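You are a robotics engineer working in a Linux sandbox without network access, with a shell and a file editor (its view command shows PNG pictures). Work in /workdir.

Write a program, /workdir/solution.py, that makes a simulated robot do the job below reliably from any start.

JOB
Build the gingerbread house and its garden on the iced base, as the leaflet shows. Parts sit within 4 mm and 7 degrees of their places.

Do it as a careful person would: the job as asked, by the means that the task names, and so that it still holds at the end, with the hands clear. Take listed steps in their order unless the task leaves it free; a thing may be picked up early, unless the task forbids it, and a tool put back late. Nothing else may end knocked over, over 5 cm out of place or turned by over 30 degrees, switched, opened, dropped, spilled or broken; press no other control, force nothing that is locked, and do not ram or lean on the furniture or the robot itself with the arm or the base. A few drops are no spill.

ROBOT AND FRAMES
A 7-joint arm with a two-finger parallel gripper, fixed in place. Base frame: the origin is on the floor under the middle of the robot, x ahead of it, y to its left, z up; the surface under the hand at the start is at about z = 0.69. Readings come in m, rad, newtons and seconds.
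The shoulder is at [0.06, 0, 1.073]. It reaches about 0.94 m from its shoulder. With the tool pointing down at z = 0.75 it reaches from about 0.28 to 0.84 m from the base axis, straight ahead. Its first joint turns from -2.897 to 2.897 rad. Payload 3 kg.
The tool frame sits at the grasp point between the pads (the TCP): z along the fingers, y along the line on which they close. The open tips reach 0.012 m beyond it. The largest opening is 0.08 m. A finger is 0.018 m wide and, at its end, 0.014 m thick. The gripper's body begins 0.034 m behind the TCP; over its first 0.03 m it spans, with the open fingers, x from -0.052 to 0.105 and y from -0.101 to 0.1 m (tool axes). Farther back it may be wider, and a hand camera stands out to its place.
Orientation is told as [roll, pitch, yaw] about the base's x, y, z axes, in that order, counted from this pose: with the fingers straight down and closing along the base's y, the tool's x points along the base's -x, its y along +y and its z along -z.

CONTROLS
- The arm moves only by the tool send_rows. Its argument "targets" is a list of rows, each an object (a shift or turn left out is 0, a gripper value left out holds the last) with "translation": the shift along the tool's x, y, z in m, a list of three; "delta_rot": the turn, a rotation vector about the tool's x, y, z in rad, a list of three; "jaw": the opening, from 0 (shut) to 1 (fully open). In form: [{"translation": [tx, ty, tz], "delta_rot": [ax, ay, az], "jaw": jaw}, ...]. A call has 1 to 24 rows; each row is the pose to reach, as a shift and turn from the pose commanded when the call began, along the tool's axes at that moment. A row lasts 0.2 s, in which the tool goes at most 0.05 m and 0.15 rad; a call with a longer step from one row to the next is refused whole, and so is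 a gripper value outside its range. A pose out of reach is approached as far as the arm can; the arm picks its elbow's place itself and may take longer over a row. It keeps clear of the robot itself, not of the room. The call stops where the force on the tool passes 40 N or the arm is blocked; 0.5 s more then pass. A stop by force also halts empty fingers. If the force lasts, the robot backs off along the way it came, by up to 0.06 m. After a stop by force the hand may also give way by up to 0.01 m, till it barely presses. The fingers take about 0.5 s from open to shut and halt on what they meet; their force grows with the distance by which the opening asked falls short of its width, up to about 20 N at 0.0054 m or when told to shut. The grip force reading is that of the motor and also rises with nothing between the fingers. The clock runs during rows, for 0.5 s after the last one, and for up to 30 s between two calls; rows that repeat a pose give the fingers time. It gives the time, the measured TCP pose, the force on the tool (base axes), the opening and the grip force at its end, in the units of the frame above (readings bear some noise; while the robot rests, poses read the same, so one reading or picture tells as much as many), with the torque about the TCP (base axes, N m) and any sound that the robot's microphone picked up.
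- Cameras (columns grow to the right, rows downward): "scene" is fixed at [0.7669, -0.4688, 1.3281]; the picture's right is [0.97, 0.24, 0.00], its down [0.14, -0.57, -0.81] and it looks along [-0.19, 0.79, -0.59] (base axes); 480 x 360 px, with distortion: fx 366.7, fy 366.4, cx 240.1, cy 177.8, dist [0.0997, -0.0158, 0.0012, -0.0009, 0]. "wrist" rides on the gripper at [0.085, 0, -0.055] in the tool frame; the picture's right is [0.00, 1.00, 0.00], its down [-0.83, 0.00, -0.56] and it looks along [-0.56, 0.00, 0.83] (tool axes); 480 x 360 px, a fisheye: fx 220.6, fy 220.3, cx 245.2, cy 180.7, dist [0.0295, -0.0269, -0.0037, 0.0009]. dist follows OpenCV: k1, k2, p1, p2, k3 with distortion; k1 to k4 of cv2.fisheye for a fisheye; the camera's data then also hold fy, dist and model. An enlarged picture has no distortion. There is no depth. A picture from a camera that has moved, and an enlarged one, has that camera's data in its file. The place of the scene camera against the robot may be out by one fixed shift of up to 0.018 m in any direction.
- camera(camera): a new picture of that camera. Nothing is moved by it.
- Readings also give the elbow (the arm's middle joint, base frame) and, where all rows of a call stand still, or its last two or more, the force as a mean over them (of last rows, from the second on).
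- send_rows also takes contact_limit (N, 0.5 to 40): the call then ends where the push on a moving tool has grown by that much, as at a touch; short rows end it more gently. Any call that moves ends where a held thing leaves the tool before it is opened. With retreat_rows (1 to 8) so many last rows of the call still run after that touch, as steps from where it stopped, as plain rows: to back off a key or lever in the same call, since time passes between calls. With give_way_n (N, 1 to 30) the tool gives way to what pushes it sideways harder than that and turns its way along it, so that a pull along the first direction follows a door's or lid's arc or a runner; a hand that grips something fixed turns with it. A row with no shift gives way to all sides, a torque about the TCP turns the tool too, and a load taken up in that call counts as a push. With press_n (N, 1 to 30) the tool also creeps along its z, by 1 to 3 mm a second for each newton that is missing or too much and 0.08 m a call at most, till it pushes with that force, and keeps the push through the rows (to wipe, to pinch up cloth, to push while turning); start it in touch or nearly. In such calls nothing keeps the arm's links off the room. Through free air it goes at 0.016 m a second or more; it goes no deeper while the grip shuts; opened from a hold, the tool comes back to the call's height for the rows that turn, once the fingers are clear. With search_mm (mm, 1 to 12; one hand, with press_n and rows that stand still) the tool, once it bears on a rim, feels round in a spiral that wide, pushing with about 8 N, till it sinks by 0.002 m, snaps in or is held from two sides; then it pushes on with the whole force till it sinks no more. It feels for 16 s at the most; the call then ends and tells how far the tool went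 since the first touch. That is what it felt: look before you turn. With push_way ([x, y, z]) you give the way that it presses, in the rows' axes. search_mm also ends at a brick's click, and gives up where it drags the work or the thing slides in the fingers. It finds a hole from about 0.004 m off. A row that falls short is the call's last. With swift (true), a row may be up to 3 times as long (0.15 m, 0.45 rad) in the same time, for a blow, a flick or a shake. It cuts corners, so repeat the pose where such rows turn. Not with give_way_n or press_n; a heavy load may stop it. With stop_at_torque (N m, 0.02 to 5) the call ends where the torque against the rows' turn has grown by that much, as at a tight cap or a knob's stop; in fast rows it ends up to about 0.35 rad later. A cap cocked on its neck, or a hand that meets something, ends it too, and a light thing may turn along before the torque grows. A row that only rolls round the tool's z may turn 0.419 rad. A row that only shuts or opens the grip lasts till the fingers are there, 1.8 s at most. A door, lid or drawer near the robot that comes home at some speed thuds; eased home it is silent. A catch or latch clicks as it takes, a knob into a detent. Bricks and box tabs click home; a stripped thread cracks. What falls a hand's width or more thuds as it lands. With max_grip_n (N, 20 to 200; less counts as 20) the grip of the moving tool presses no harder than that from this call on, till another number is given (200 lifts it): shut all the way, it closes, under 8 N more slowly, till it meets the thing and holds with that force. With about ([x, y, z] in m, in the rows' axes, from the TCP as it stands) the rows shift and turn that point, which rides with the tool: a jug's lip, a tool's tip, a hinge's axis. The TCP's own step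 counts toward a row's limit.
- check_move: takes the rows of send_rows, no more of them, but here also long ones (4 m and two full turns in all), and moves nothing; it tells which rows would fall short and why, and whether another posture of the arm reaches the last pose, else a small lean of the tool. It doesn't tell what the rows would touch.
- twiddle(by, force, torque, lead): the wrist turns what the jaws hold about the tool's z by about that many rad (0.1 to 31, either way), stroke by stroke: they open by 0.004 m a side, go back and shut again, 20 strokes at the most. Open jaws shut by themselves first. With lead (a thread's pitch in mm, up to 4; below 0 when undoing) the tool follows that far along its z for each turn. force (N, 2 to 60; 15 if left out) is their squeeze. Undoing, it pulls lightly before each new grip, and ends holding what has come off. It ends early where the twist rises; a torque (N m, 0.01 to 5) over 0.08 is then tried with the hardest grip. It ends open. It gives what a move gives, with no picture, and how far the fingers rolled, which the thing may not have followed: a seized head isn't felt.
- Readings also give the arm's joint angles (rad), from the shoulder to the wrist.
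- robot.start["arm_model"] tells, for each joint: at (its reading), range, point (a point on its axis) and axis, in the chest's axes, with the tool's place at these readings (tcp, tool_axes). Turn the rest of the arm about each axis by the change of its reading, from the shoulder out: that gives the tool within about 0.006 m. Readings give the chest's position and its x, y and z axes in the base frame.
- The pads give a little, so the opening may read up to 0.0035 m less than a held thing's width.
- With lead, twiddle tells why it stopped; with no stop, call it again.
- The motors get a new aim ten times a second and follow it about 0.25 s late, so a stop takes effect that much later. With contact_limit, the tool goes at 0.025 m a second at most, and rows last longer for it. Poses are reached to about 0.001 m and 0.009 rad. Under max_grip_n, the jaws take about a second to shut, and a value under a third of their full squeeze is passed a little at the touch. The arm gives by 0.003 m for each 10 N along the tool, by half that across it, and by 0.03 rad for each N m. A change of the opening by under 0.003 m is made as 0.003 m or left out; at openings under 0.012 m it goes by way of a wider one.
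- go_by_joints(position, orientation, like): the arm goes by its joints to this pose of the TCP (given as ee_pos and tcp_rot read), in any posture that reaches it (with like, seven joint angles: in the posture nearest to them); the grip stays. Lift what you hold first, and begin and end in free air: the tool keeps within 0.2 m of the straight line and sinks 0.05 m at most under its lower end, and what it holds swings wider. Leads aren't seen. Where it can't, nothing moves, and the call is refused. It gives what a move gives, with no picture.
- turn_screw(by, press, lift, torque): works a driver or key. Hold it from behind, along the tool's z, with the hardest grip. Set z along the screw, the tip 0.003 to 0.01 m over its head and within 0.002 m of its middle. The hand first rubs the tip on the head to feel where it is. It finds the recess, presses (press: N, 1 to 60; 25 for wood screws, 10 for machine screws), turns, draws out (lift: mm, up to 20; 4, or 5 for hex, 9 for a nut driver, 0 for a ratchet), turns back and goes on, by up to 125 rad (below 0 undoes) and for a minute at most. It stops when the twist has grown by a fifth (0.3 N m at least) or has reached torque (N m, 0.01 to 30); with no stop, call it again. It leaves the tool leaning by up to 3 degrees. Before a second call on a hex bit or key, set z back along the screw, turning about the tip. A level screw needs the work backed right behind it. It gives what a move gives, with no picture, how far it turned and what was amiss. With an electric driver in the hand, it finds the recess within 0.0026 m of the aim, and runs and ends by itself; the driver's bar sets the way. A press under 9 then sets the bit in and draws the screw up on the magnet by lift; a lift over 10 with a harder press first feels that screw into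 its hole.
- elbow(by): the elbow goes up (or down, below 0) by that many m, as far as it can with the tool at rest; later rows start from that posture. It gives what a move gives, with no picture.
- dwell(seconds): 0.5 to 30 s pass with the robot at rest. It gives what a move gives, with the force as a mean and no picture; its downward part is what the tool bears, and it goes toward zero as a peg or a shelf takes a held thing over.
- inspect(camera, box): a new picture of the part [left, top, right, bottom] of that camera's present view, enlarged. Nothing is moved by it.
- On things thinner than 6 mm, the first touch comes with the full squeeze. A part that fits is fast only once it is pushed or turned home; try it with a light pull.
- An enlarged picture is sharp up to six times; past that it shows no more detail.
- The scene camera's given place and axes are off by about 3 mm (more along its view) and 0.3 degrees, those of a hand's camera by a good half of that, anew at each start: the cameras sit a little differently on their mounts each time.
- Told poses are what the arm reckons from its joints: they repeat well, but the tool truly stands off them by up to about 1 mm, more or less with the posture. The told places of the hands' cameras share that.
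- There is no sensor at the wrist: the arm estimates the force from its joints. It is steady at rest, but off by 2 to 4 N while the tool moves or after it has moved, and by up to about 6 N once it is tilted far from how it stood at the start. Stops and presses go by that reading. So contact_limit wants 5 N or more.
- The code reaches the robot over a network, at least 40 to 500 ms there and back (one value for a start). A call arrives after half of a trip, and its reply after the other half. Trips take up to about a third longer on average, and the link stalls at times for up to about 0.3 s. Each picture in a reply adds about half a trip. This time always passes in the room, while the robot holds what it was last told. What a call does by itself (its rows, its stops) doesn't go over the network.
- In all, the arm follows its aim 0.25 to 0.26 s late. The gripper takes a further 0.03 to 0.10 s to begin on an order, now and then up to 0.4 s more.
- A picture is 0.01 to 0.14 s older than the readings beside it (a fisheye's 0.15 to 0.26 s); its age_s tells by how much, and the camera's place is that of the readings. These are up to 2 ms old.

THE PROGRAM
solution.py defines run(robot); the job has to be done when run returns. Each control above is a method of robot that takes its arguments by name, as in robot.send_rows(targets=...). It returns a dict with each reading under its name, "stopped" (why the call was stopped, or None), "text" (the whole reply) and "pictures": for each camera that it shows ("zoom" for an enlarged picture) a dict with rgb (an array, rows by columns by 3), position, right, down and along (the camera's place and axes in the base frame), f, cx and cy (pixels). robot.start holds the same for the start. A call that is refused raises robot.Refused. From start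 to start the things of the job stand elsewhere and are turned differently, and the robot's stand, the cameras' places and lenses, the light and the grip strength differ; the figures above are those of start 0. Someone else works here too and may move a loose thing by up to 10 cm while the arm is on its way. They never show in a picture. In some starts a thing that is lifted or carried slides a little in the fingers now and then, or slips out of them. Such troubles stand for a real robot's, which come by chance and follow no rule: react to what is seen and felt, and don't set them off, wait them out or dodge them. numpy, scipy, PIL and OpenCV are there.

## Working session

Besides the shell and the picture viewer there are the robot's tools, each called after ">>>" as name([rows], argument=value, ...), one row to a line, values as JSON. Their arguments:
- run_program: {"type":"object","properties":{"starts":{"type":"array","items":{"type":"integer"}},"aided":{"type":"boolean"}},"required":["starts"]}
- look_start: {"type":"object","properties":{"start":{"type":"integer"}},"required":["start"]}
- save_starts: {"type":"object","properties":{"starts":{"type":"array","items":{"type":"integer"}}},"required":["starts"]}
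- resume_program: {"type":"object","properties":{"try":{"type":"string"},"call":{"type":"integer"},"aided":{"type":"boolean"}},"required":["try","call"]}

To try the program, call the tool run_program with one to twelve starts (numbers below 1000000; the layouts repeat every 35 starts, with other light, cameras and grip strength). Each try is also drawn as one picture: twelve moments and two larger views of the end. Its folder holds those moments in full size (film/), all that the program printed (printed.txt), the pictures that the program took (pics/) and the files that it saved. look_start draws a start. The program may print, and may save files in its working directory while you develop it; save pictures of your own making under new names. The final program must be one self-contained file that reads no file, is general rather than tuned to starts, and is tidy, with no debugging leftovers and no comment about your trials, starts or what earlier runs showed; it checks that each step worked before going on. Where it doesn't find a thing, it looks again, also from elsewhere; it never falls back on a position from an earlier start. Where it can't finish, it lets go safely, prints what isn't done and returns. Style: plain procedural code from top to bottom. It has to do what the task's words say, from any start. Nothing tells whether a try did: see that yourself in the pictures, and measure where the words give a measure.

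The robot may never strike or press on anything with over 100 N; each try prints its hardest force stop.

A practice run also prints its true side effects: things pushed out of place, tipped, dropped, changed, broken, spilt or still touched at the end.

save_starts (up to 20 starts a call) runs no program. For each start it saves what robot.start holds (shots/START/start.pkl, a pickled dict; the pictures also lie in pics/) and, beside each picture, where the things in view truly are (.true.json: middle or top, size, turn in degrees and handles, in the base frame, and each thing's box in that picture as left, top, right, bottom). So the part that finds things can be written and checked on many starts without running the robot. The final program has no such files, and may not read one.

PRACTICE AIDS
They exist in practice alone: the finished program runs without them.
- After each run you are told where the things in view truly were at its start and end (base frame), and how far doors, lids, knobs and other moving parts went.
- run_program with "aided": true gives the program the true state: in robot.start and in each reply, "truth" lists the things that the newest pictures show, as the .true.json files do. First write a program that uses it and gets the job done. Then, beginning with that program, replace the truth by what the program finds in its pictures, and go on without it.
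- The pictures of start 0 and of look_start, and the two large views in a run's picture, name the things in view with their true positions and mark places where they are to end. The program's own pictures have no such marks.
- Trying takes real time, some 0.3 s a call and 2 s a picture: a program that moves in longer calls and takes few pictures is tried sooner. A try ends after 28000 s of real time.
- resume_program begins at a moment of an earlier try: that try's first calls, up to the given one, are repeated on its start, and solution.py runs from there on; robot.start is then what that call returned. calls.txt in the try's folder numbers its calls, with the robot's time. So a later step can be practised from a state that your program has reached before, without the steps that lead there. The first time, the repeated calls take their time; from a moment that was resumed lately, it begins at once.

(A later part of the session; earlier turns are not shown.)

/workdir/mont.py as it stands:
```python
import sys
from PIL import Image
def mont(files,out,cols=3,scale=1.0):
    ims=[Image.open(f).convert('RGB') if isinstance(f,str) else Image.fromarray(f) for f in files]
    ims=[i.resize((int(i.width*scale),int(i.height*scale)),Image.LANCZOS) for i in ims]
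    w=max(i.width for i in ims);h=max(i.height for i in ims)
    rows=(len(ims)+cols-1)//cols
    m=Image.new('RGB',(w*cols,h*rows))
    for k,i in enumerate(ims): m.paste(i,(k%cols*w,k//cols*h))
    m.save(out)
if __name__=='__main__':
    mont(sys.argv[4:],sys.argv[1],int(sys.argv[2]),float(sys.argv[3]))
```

View /workdir/pics/a.png

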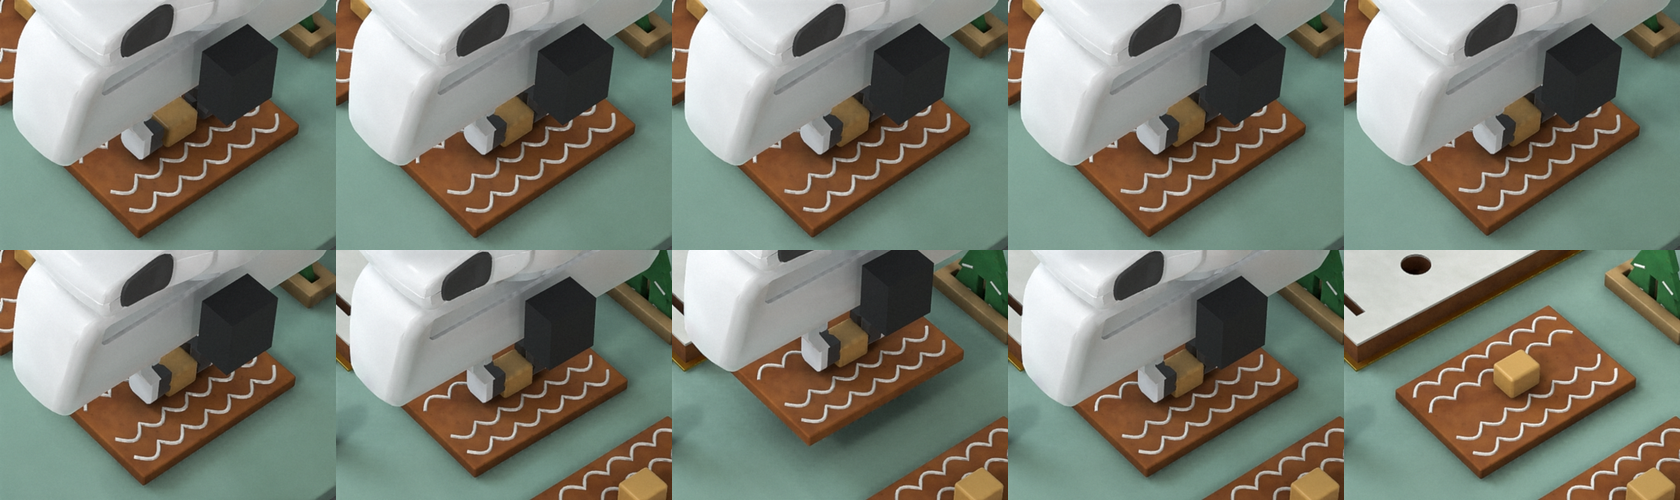

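```bash
cd /workdir; ls; ls dev runs shots
```

```text
dev
lay.py
mont.py
pics
runs
shots
solution.py
start0
dev:
head0.py
head1.py
m1.py
m2.py
m3.py
m4.py
m5.py
off.py
x19.npy

runs:
002_start1
003_start0
004_start0
005_start1
005_start108
005_start12
005_start15
005_start19
005_start2
005_start35
005_start36
005_start4
005_start5
005_start77
005_start9
006_start19
007_start18
008_start18
009_start19
010_start19

shots:
0
1
10
11
12
13
14
15
16
17
18
19
2
3
4
5
6
7
8
9
```

```bash
cd /workdir; cat dev/head1.py; cat dev/off.py; cat dev/m2.py
```

```text
import numpy as np, time, pickle, cv2
from scipy.spatial.transform import Rotation as Rot
R0=np.diag([-1.,1,-1])
def rz(a): return Rot.from_euler('z',a,degrees=True).as_matrix()
def rx(a): return Rot.from_euler('x',a,degrees=True).as_matrix()
def ry(a): return Rot.from_euler('y',a,degrees=True).as_matrix()
def pose(r): return np.array(r['ee_pos']),Rot.from_euler('xyz',r['tcp_rot']).as_matrix()@R0
S={}
LOG=[]
def goto(robot,p,R,jaw=None,step=0.04,astep=0.12,still=1,quiet=False,**kw):
    while True:
        p0,Rc=pose(S['r'])
        d=Rc.T@(p-p0); w=Rot.from_matrix(Rc.T@R).as_rotvec()
        n=max(1,int(np.ceil(max(np.linalg.norm(d)/step,np.linalg.norm(w)/astep))))
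        m=min(n,24-still)
        rows=[dict(translation=(d*k/n).tolist(),delta_rot=(w*k/n).tolist()) for k in range(1,m+1)]
        rows+=[dict(rows[-1])]*still
        if jaw is not None:
            for q in rows:q['jaw']=jaw
        r=S['r']=robot.send_rows(targets=rows,**kw)
        pm,Rm=pose(r)
        if not quiet: print('goto',np.round(pm,4),'err',np.round((pm-p)*1000,2),np.round(Rot.from_matrix(Rm@R.T).as_rotvec()*1e3,1),r['stopped'],r['force'],r['width'],r['grasp_force'],r['joint angles'])
        if m==n or r['stopped']: return r
def jgo(robot,p,R,like=None):
    if like is None:
        a=np.arctan2(p[1],p[0]-.06);like=[a,0,0,1.9,0,1.2,a-np.arctan2(-R[1,0],-R[0,0])]
    r=S['r']=robot.go_by_joints(position=p.tolist(),orientation=Rot.from_matrix(R@R0.T).as_euler('xyz').tolist(),like=[float(v) for v in like])
    pm,Rm=pose(r)
    print('jgo',np.round(pm,4),'err',np.round((pm-p)*1000,2),np.round(Rot.from_matrix(Rm@R.T).as_rotvec()*1e3,1),r['stopped'],r['force'],r['width'],r['joint angles'])
    return r
def proj(p,P):
    X=(np.atleast_2d(P)-p['position'])@np.array([p['right'],p['down'],p['along']]).T
    K=np.array([[p['f'],0,p['cx']],[0,p.get('fy',p['f']),p['cy']],[0,0,1.]])
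    if p.get('model')=='fisheye': return cv2.fisheye.projectPoints(X[None],np.zeros(3),np.zeros(3),K,p['dist'])[0][0]
    return cv2.projectPoints(X,np.zeros(3),np.zeros(3),K,p.get('dist'))[0][:,0]
def hold(robot,n=2,**kw):
    r=S['r']=robot.send_rows(targets=[dict(translation=[0,0,0],**kw)]*n);return r
def wristcam(robot,r):
    p0,R_0=pose(robot.start);w=robot.start['pictures']['wrist'];p,R=pose(r)
    T=R@R_0.T
    return dict(w,position=p+T@(w['position']-p0),right=T@w['right'],down=T@w['down'],along=T@w['along'])
def zoom(robot,name,c,half,cam='wrist'):
    r=S['r']
    w=wristcam(robot,r) if cam=='wrist' else robot.start['pictures']['scene']
    pts=np.array([c+a*half*w['right']*(1 if cam=='wrist' else 4/3)+b*half*w['down'] for a in(-1,1) for b in(-1,1)])
    uv=proj(w,pts);lo=uv.min(0);hi=uv.max(0)
    box=[int(max(0,lo[0])),int(max(0,lo[1])),int(min(480,hi[0])),int(min(360,hi[1]))]
    p=robot.inspect(camera=cam,box=box)['pictures']['zoom']
    LOG.append((name,p,pose(r),r['joint angles'],r['width']))
    pickle.dump(LOG,open('log.pkl','wb'))
    return p
import numpy as np, json, glob, cv2, pickle
from PIL import Image
from scipy.spatial.transform import Rotation as Rot
def loadpic(f):
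    p=json.load(open(f[:-4]+'.json'))
    for k in ('position','right','down','along','dist'):
        if k in p:p[k]=np.array(p[k],float)
    p['rgb']=np.array(Image.open(f).convert('RGB'));return p
def rz(a): return Rot.from_euler('z',a).as_matrix()
from off import *
from scipy.optimize import least_squares
from scipy.ndimage import map_coordinates
import sys
fs=sorted(glob.glob('../runs/006_start19/pics/*zoom.png'))[:12]
P=[loadpic(f) for f in fs]
def cam(p,d):
    A=np.array([p['right'],p['down'],p['along']]).T
    U,_,Vt=np.linalg.svd(A);A=U@Vt
    return p['position']+A@d[:3]/1e3,A@Rot.from_rotvec(d[3:6]/1e3).as_matrix()
def proj(p,X,d):
    o,A=cam(p,d)
    C=(X-o)@A
    return C[...,:2]/C[...,2:]*p['f']*(1+d[6]/1e3)+[p['cx'],p['cy']]
names='gb_y gf_y g_l g_w w_x w_y w_l w_w d_y d_l d_w t_x t_y t_l t_w f_x f_y f_l f_w p_x p_y p_d s_x s_y s_d m_y bx by'.split()
m0=dict(gb_y=66,gf_y=-22,g_l=67.5,g_w=8.5,w_x=43.5,w_y=22,w_l=53.7,w_w=8.5,d_y=-33,d_l=22,d_w=6.5,t_x=99,t_y=37,t_l=28,t_w=6.5,f_x=89,f_y=-94,f_l=40,f_w=6.5,p_x=35.5,p_y=-94,p_d=10.3,s_x=94,s_y=-42,s_d=18.6,m_y=-67,bx=132,by=0)
def model(m):
    pts=[];nr=[]
    def rect(x,y,l,w):
        for s in(-1,1):
            for t in np.linspace(-.42,.42,9):
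                if l>w: pts.append((x+t*l,y+s*w/2));nr.append((0,s))
                else: pts.append((x+s*l/2,y+t*w));nr.append((s,0))
            for t in(-.2,0,.2):
                if l>w: pts.append((x+s*l/2,y+t*w));nr.append((s,0))
                else: pts.append((x+t*l,y+s*w/2));nr.append((0,s))
    def circ(x,y,d):
        for a in np.arange(16)*np.pi/8: pts.append((x+d/2*np.cos(a),y+d/2*np.sin(a)));nr.append((np.cos(a),np.sin(a)))
    rect(0,m['gb_y'],m['g_l'],m['g_w']);rect(0,m['gf_y'],m['g_l'],m['g_w']);rect(0,m['d_y'],m['d_l'],m['d_w']);circ(0,m['m_y'],m['s_d'])
    for s in(-1,1):
        rect(s*m['w_x'],m['w_y'],m['w_w'],m['w_l']);rect(s*m['t_x'],m['t_y'],m['t_l'],m['t_w']);rect(s*m['f_x'],m['f_y'],m['f_l'],m['f_w'])
        circ(s*m['p_x'],m['p_y'],m['p_d']);circ(s*m['s_x'],m['s_y'],m['s_d'])
    return np.c_[np.array(pts),np.zeros(len(pts))]/1e3,np.c_[np.array(nr),np.zeros(len(pts))]
free=[n for n in names if n not in('bx','by','w_y')]
K=rz(np.radians(-45));O=np.array([0.19,0.721,0.722])+K@[.335,-.116,0]
def world(x,X):
    return O+x[:3]/1e3+X@(Rot.from_rotvec(x[3:6]/1e3).as_matrix()@K).T
x=np.r_[np.zeros(13),[m0[n] for n in free]]
def M(x): return dict(m0,**dict(zip(free,x[13:])))
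for it,rg in enumerate([5,4,3,2.5,2.5]):
    X,N=model(M(x));obs=[]
    for p in P:
        uv=proj(p,world(x,X),x[6:13]);tv=proj(p,world(x,X+1e-4*np.cross(N,[0,0,1])),x[6:13])-uv;nv=proj(p,world(x,X+1e-4*N),x[6:13])-uv
        n=np.c_[tv[:,1],-tv[:,0]];n/=np.linalg.norm(n,axis=1)[:,None];n*=np.sign((n*nv).sum(1))[:,None]
        s=np.arange(-rg-1,rg+1.01,.25);q=uv[:,None]+s[None,:,None]*n[:,None]
        g=p['rgb'].astype(float).mean(2)
        pr=map_coordinates(g,[q[...,1],q[...,0]],order=1,mode='nearest')
        gr=pr[:,8:]-pr[:,:-8];k=gr.argmax(1).clip(1,gr.shape[1]-2);i=np.arange(len(k))
        w=np.clip(gr-.5*gr.max(1)[:,None],0,None);off=(w*s[4:-4]).sum(1)/(w.sum(1)+1e-9)
        ok=(gr.max(1)>50)&(uv>6).all(1)&(uv<474).all(1)
        obs.append((uv+off[:,None]*n,n,ok))
    def res(x,sep=False):
        X,N=model(M(x))
        r=[(((proj(p,world(x,X),x[6:13])-o)*n).sum(1))[ok] for p,(o,n,ok) in zip(P,obs)]
        return r if sep else np.r_[np.concatenate(r),x[12]*float(sys.argv[1])]
    x=least_squares(res,x,loss='soft_l1',f_scale=.5).x
print(np.round(x[:13],2),O+x[:3]/1e3);print({k:round(float(v),2) for k,v in M(x).items()});print([round(float(r.std()),2) for r in res(x,True)])
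X,N=model(M(x))
for j,p in enumerate(P):
    o,n,ok=obs[j]
    e=least_squares(lambda e:(((proj(p,world(x+np.r_[e,np.zeros(len(x)-6)],X),x[6:13])-o)*n).sum(1))[ok],np.zeros(6),loss='soft_l1',f_scale=.5)
    print(j,np.round(e.x,2),e.fun.std().round(2))
gx,gy=np.meshgrid(np.arange(-150,150,.25),np.arange(-130,110,.25))
uv=proj(P[7],world(x,np.stack([gx,gy,0*gx],-1)/1e3),x[6:13]).astype(np.float32)
im=cv2.remap(P[7]['rgb'],uv[...,0],uv[...,1],cv2.INTER_LINEAR)
w=im[...,0].astype(int)>170
print(gx[0][np.where(w[200])[0][[0,-1]]],gy[:,0][np.where(w[:,350])[0][[0,-1]]])
np.save('x19.npy',x)
```

View /workdir/start0/pics/000_scene.png

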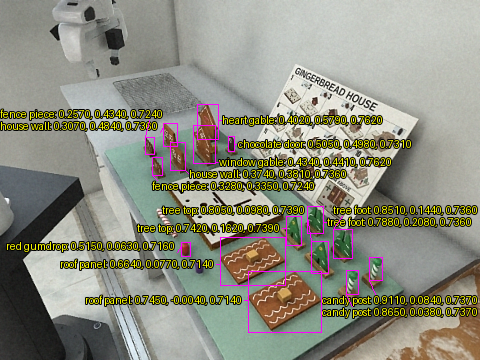

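```bash
cd /workdir; python3 mont.py pics/m_scene.png 4 1.0 $(for i in 0 1 2 3 4 5 6 7 8 9 10 11; do ls shots/$i/pics/*scene.png; done); ls shots/0 shots/0/pics runs/009_start19/pics runs/008_start18/pics runs/006_start19/pics runs/010_start19/pics; cat lay.py
```

```text
runs/006_start19/pics:
000_scene.json
000_scene.png
000_wrist.json
000_wrist.png
003_zoom.json
003_zoom.png
007_zoom.json
007_zoom.png
010_zoom.json
010_zoom.png
014_zoom.json
014_zoom.png
017_zoom.json
017_zoom.png
021_zoom.json
021_zoom.png
024_zoom.json
024_zoom.png
028_zoom.json
028_zoom.png
031_zoom.json
031_zoom.png
035_zoom.json
035_zoom.png
039_zoom.json
039_zoom.png
043_zoom.json
043_zoom.png
047_zoom.json
047_zoom.png
050_zoom.json
050_zoom.png
054_zoom.json
054_zoom.png
057_zoom.json
057_zoom.png
061_zoom.json
061_zoom.png
064_zoom.json
064_zoom.png
068_zoom.json
068_zoom.png
072_zoom.json
072_zoom.png
075_zoom.json
075_zoom.png
079_zoom.json
079_zoom.png
083_zoom.json
083_zoom.png
086_zoom.json
086_zoom.png
090_zoom.json
090_zoom.png
094_zoom.json
094_zoom.png
097_zoom.json
097_zoom.png
101_zoom.json
101_zoom.png
105_zoom.json
105_zoom.png
108_zoom.json
108_zoom.png
112_zoom.json
112_zoom.png
115_zoom.json
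115_zoom.png
119_zoom.json
119_zoom.png
122_zoom.json
122_zoom.png
126_zoom.json
126_zoom.png
129_zoom.json
129_zoom.png
133_zoom.json
133_zoom.png
136_zoom.json
136_zoom.png

runs/008_start18/pics:
000_scene.json
000_scene.png
000_wrist.json
000_wrist.png
007_zoom.json
007_zoom.png
012_zoom.json
012_zoom.png
016_zoom.json
016_zoom.png
032_zoom.json
032_zoom.png
037_zoom.json
037_zoom.png
041_zoom.json
041_zoom.png
057_zoom.json
057_zoom.png
062_zoom.json
062_zoom.png
066_zoom.json
066_zoom.png
082_zoom.json
082_zoom.png
087_zoom.json
087_zoom.png
090_zoom.json
090_zoom.png
105_zoom.json
105_zoom.png
110_zoom.json
110_zoom.png
113_zoom.json
113_zoom.png
127_zoom.json
127_zoom.png
132_zoom.json
132_zoom.png
135_zoom.json
135_zoom.png
149_zoom.json
149_zoom.png
154_zoom.json
154_zoom.png
157_zoom.json
157_zoom.png
171_zoom.json
171_zoom.png
175_zoom.json
175_zoom.png
179_zoom.json
179_zoom.png
192_zoom.json
192_zoom.png
196_zoom.json
196_zoom.png
200_zoom.json
200_zoom.png
213_zoom.json
213_zoom.png
217_zoom.json
217_zoom.png
221_zoom.json
221_zoom.png

runs/009_start19/pics:
000_scene.json
000_scene.png
000_wrist.json
000_wrist.png
004_wrist.json
004_wrist.png
007_wrist.json
007_wrist.png
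011_zoom.json
011_zoom.png
015_zoom.json
015_zoom.png
043_zoom.json
043_zoom.png

runs/010_start19/pics:
000_scene.json
000_scene.png
000_wrist.json
000_wrist.png
041_zoom.json
041_zoom.png
043_zoom.json
043_zoom.png
046_zoom.json
046_zoom.png
048_zoom.json
048_zoom.png
050_zoom.json
050_zoom.png
053_zoom.json
053_zoom.png
060_zoom.json
060_zoom.png
062_zoom.json
062_zoom.png
065_zoom.json
065_zoom.png
068_zoom.json
068_zoom.png

shots/0:
pics
start.pkl

shots/0/pics:
000_scene.json
000_scene.png
000_scene.true.json
000_wrist.json
000_wrist.png
000_wrist.true.json
import json,numpy as np,pickle
for s in range(20):
    T={}
    L=[]
    for c in ['scene','wrist']:
        for t in json.load(open(f'shots/{s}/pics/000_{c}.true.json'))['things']:
            k=(t['name'],tuple(t['centre']))
            T[k]=t
    ts=list(T.values())
    g=[t for t in ts if t['name']=='heart gable'][0]
    a=np.radians(g['yaw']);R=np.array([[np.cos(a),-np.sin(a)],[np.sin(a),np.cos(a)]])
    d=pickle.load(open(f'shots/{s}/start.pkl','rb'))
    print(s,g['centre'],g['yaw'],d['ee_pos'],d['chest position'],np.round(d['pictures']['scene']['position'],2))
    print('   ',' '.join(f"{''.join(w[:2] for w in t['name'].split())}({(R.T@(np.array(t['centre'][:2])-g['centre'][:2])*1000)[0]:.0f},{(R.T@(np.array(t['centre'][:2])-g['centre'][:2])*1000)[1]:.0f}{'' if t['yaw']==g['yaw'] else ',Y%.1f'%(t['yaw']-g['yaw'])})" for t in sorted(ts,key=lambda t:(t['name'],(R.T@np.array(t['centre'][:2]))[0]))))
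    for t in ts:
        if t['name'] not in ['heart gable','window gable','house wall','fence piece','tree foot','chocolate door','tree top','candy post','roof panel','red gumdrop']: print('      ',t)
```

View /workdir/pics/m_scene.png

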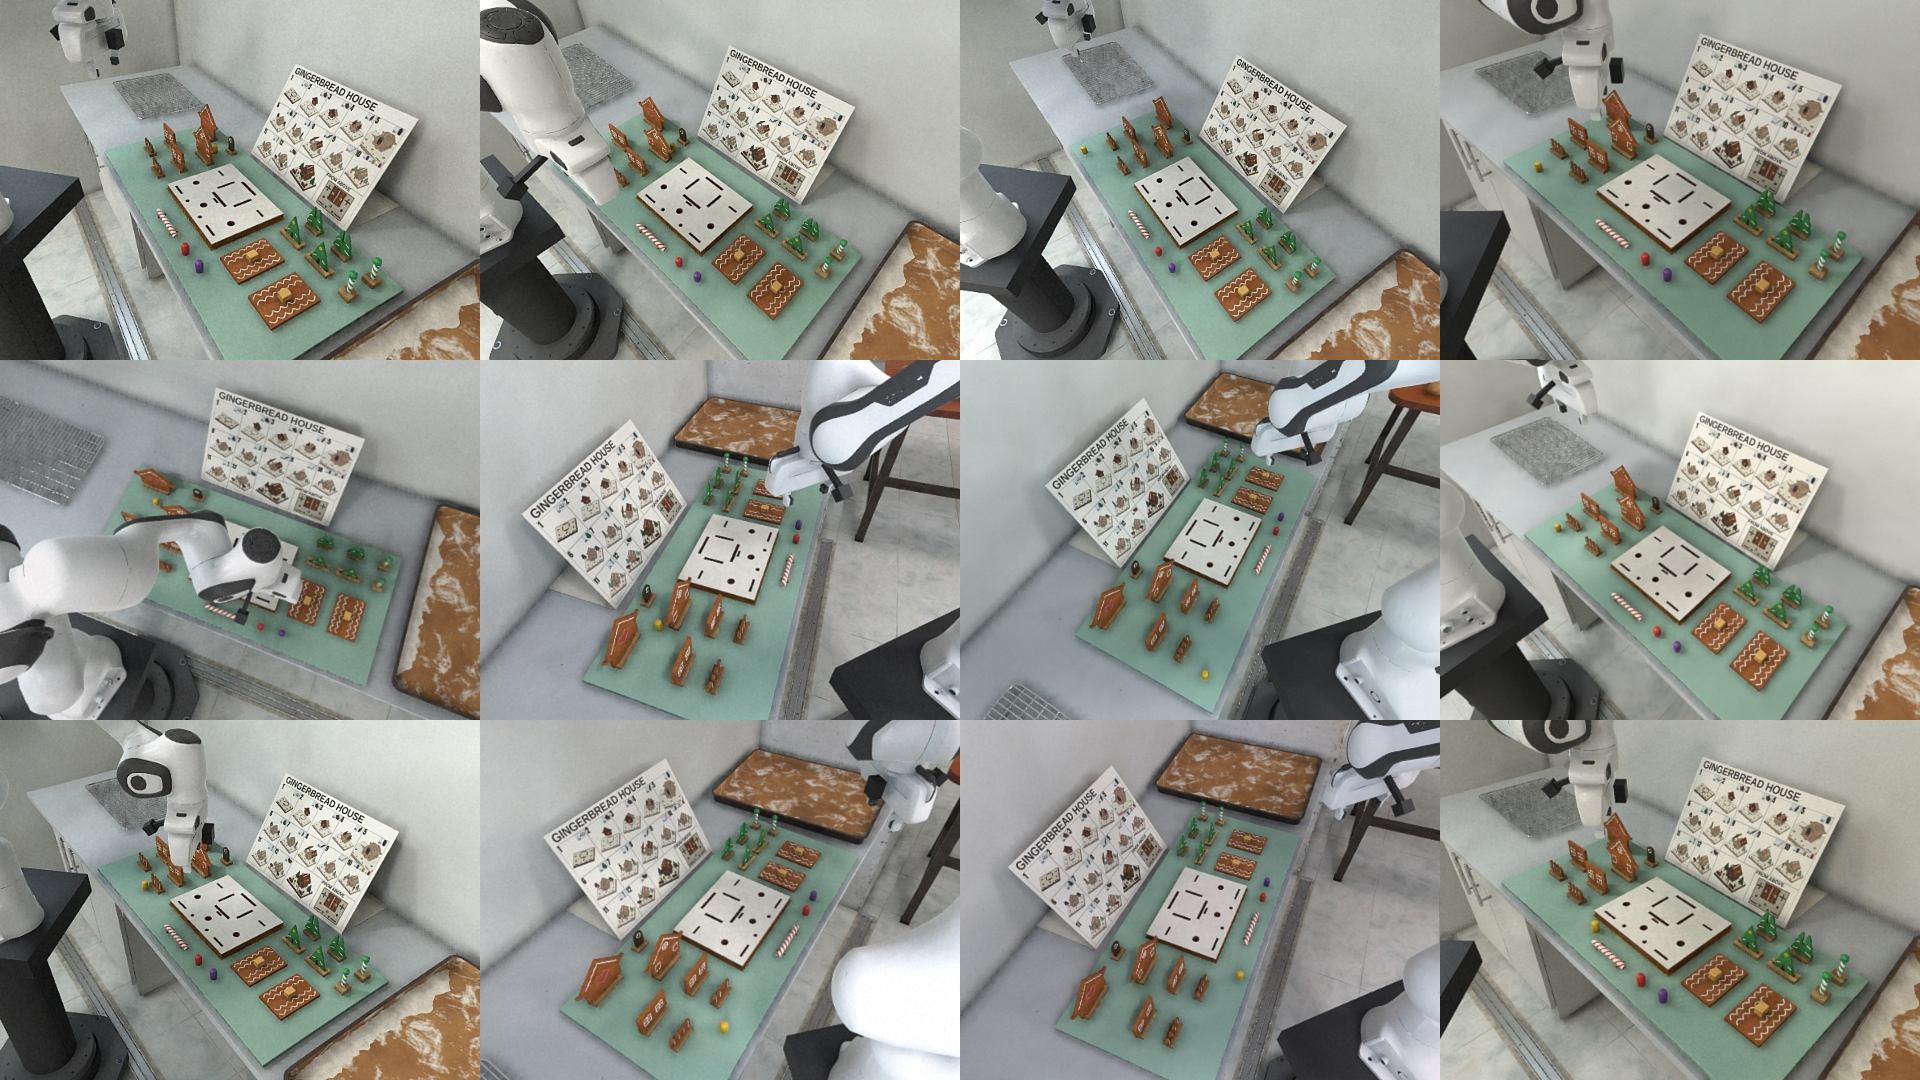

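```bash
cd /workdir; python3 lay.py | grep -v '^    ' ; python3 mont.py pics/m_ov.png 2 1.6 runs/009_start19/pics/004_wrist.png runs/009_start19/pics/007_wrist.png runs/009_start19/pics/000_wrist.png shots/0/pics/000_wrist.png; python3 - <<'E'
import pickle
d=pickle.load(open('shots/0/start.pkl','rb'))
print(d.keys()); print(d['arm_model']); print({k:v for k,v in d['pictures']['wrist'].items() if k!='rgb'})
E
```

```text
0 [0.402, 0.579, 0.762] -45.0 [0.2504, 0.3077, 1.0187] [-0.0001, 0.0, 1.0731] [ 0.77 -0.47  1.33]
1 [0.594, 0.025, 0.762] -90.0 [0.2048, -0.3223, 1.0324] [0.0001, 0.0, 1.0728] [ 0.09 -0.78  1.53]
2 [0.367, 0.544, 0.762] -45.0 [0.1437, 0.5247, 0.9928] [-0.0, 0.0, 1.0729] [ 0.65 -0.37  1.53]
3 [0.367, 0.615, 0.762] -45.0 [0.3933, 0.2839, 0.9809] [0.0001, -0.0, 1.0729] [ 0.55 -0.43  1.4 ]
4 [0.594, 0.075, 0.762] -90.0 [0.3532, -0.3319, 0.9463] [0.0001, -0.0, 1.0729] [ 0.08 -0.41  2.04]
5 [0.402, 0.579, 0.762] -45.0 [0.4389, 0.1278, 0.9548] [0.0, 0.0001, 1.0731] [-0.05  0.57  1.45]
6 [0.367, 0.544, 0.762] -45.0 [0.5326, 0.0238, 0.9606] [-0.0001, 0.0, 1.0729] [-0.05  0.44  1.53]
7 [0.594, 0.075, 0.762] -90.0 [0.5166, 0.1563, 0.9892] [-0.0001, 0.0, 1.073] [ 0.03 -0.72  1.5 ]
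8 [0.438, 0.473, 0.762] -45.0 [0.5226, 0.0725, 0.9458] [-0.0001, 0.0002, 1.073] [ 0.79 -0.83  1.6 ]
9 [0.508, -0.332, 0.762] -135.0 [-0.1362, -0.4558, 0.9929] [-0.0001, -0.0, 1.073] [0.35 0.16 1.48]
10 [0.402, 0.579, 0.762] -45.0 [0.4634, -0.0988, 1.0245] [0.0, -0.0, 1.0728] [-0.01  0.47  1.56]
11 [0.402, 0.65, 0.762] -45.0 [0.432, 0.3556, 0.9532] [-0.0002, 0.0001, 1.073] [ 0.61 -0.42  1.36]
12 [0.332, 0.721, 0.762] -45.0 [0.1373, 0.4582, 0.9477] [-0.0001, 0.0001, 1.073] [ 0.49 -0.47  1.75]
13 [0.438, 0.544, 0.762] -45.0 [0.3579, 0.3147, 1.0498] [0.0002, 0.0002, 1.0729] [ 0.83 -0.5   1.33]
14 [0.402, 0.579, 0.762] -45.0 [0.4264, 0.1225, 1.0128] [-0.0001, -0.0001, 1.0731] [-0.32  0.5   1.75]
15 [0.402, 0.579, 0.762] -45.0 [0.459, 0.164, 1.0177] [0.0002, 0.0001, 1.0731] [-0.53  0.4   1.48]
16 [0.402, 0.579, 0.762] -45.0 [0.4547, 0.0689, 0.9693] [0.0, -0.0, 1.073] [-0.34  0.65  1.64]
17 [0.402, 0.508, 0.762] -45.0 [0.4191, 0.3599, 0.9424] [-0.0002, 0.0001, 1.073] [ 0.62 -0.42  1.51]
18 [0.332, 0.579, 0.762] -45.0 [0.1861, 0.4839, 1.0364] [-0.0001, 0.0, 1.073] [ 0.57 -0.37  1.5 ]
19 [0.19, 0.721, 0.762] -45.0 [0.2055, 0.4781, 1.0215] [-0.0002, -0.0001, 1.0731] [ 0.52 -0.61  1.56]
dict_keys(['stopped', 'text', 'time_s', 'ee_pos', 'tcp_rot', 'force', 'ft_torque', 'width', 'grasp_force', 'joint angles', 'elbow', 'chest position', 'chest axes', 'pictures', 'arm_model'])
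{'at': [1.00479, -0.51452, 0.01292, 2.72533, 0.00559, 0.92939, 1.01124], 'range': [[-2.86234, 2.86234], [-1.72788, 1.72788], [-2.86234, 2.86234], [0.10472, 3.03687], [-2.86234, 2.86234], [-0.57596, 3.12414], [-3.64774, 2.07694]], 'point': [[0.06, 0.0, 0.0], [0.06, 0.0, 0.0], [-0.0234, -0.1312, 0.2751], [0.0142, -0.0701, 0.3157], [0.2033, 0.2331, 0.1525], [0.2033, 0.2331, 0.1525], [0.2502, 0.3077, 0.0456]], 'axis': [[0.0, 0.0, 1.0], [-0.8441, 0.5362, 0.0], [-0.2639, -0.4153, 0.8706], [-0.85, 0.5268, -0.0063], [0.4257, 0.6798, -0.5972], [-0.8483, 0.5296, -0.0019], [0.0023, 0.0002, -1.0]], 'slides': [False, False, False, False, False, False, False], 'tcp': [0.2504, 0.3078, -0.0544], 'tool_axes': [[-1.0, -0.0014, -0.0023], [-0.0014, 1.0, 0.0002], [0.0023, 0.0002, -1.0]]}
{'position': array([0.1652, 0.3076, 1.0734]), 'right': array([-1.7e-03,  1.0e+00,  5.0e-04]), 'down': array([0.8262, 0.0011, 0.5633]), 'along': array([ 0.5633,  0.0015, -0.8262]), 'f': 220.6, 'cx': 245.2, 'cy': 180.7, 'fy': 220.3, 'dist': array([ 0.0295, -0.0269, -0.0037,  0.0009]), 'model': 'fisheye', 'age_s': 0.256}
```

View /workdir/pics/m_ov.png

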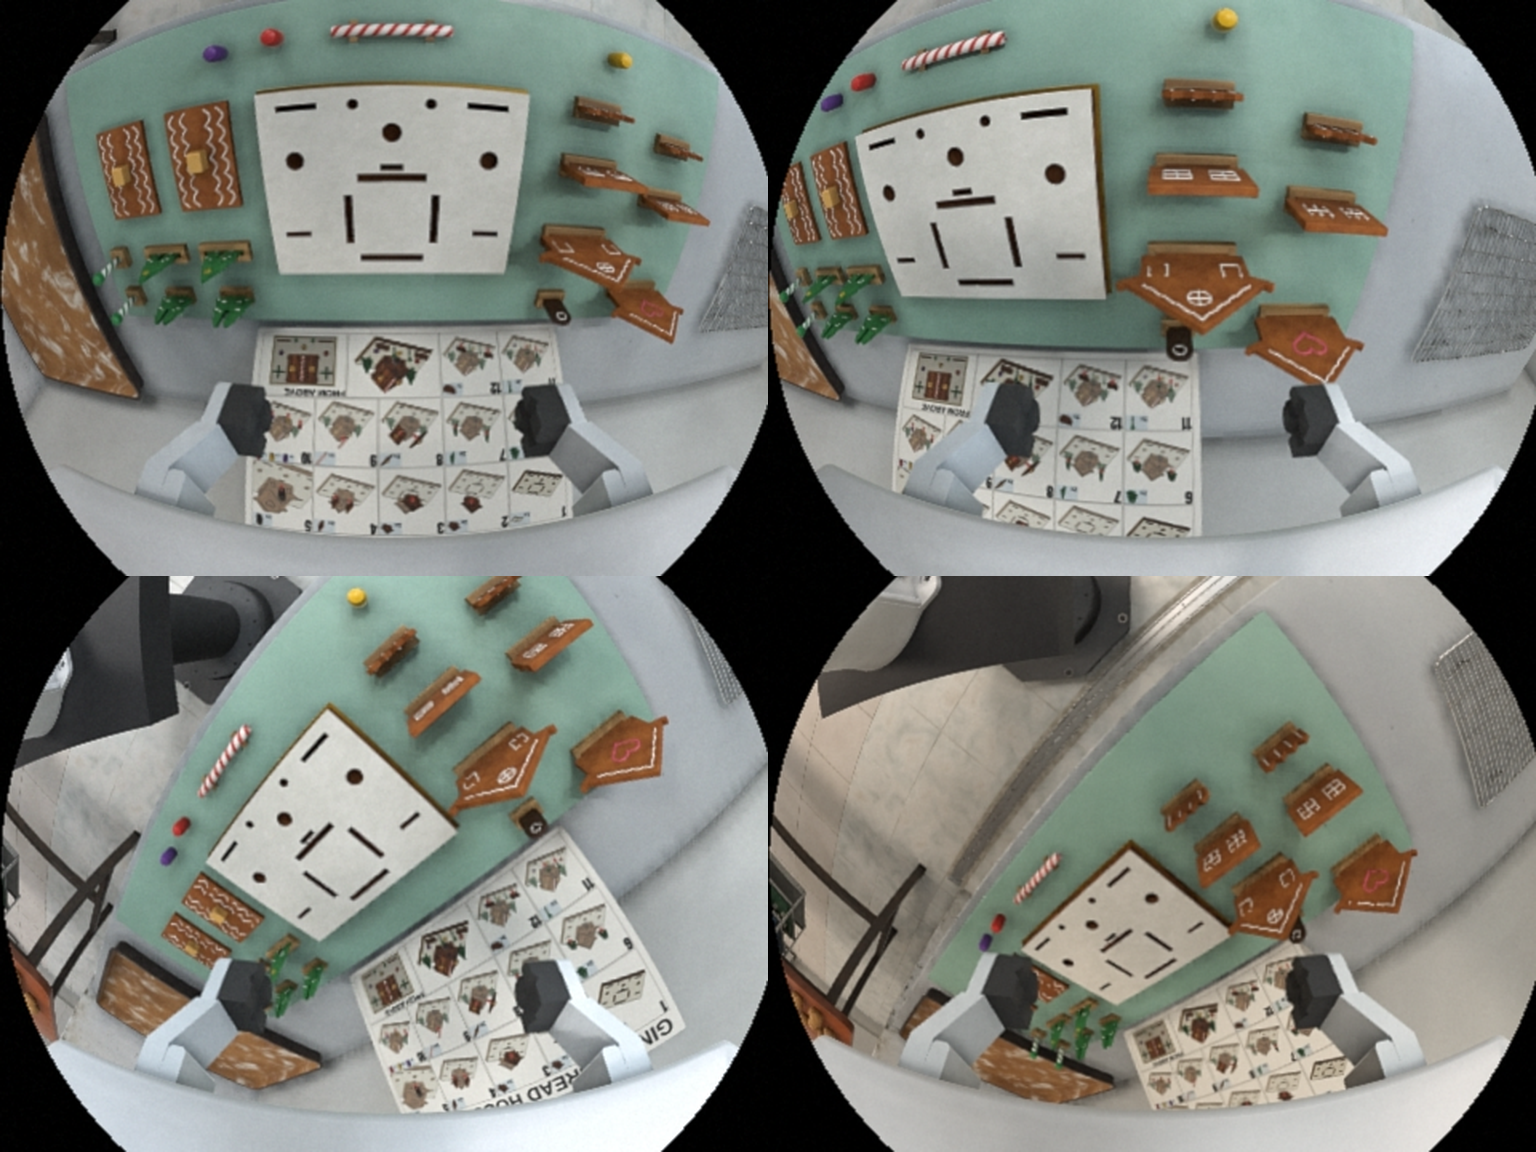

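```bash
cd /workdir; python3 mont.py pics/m_ih.png 6 0.66 $(ls runs/008_start18/pics/*zoom.png | head -24); grep -h -E '^(goto|jgo)' runs/006_start19/printed.txt | awk -F'err' '{print $2}' | cut -c1-50 | head -24
```

```text
 [ 0.05 -0.29 -0.3 ] [ 0.0042  0.0023 -0.0004] Non
 [-0.27 -0.41  0.57] [ 0.0032 -0.0032  0.0006] Non
 [ 0.25 -0.19 -0.19] [-0.0004  0.0004 -0.0004] Non
 [-0.07 -0.14 -0.09] [-0.002  -0.0015  0.004 ] Non
 [-0.05  0.21 -0.29] [-0.0025  0.0018  0.0054] Non
 [ 0.13 -0.67 -0.35] [ 0.0012  0.0012 -0.0016] Non
 [-0.16 -0.13 -0.09] [ 0.0058 -0.0005 -0.002 ] Non
 [-0.21  0.15 -0.14] [ 0.0025 -0.0002  0.0025] Non
 [ 0.2  -0.31  0.51] [-0.0015  0.002   0.0022] Non
 [ 0.35 -0.19  0.31] [ 0.0025  0.0053 -0.0002] Non
 [-0.13 -0.21  0.65] [ 0.0053 -0.0076  0.0009] Non
 [ 0.26  0.02 -0.09] [-0.0011 -0.0032 -0.0004] Non
 [ 0.87 -0.13  0.08] [-0.004  -0.0015  0.0005] Non
 [-5.46 -6.16 -3.48] [ 0.0299 -0.0272  0.0008] Non
 [-5.   -5.84 -6.58] [ 0.0248 -0.0258  0.0003] Non
 [ -4.15  -5.15 -12.22] [ 0.0277 -0.025   0.0002] 
 [-5.88 -6.88 -6.58] [ 0.0284 -0.0244  0.0024] Non
 [-5.12 -5.65 -9.18] [ 0.0278 -0.0258 -0.0028] Non
 [-3.36 -3.82 -8.12] [ 0.0297 -0.0244 -0.0002] Non
 [-5.39 -5.94 -2.78] [ 0.0285 -0.0258  0.0028] Non
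 [-3.83 -5.12 -5.58] [ 0.0278 -0.0297  0.0018] Non
 [ -2.85  -3.85 -13.74] [ 0.0312 -0.0286 -0.0028] 
 [-3.66 -4.56 -9.37] [ 0.0269 -0.0217  0.    ] Non
 [ -3.02  -3.53 -11.44] [ 0.0248 -0.0308 -0.0023] 
```

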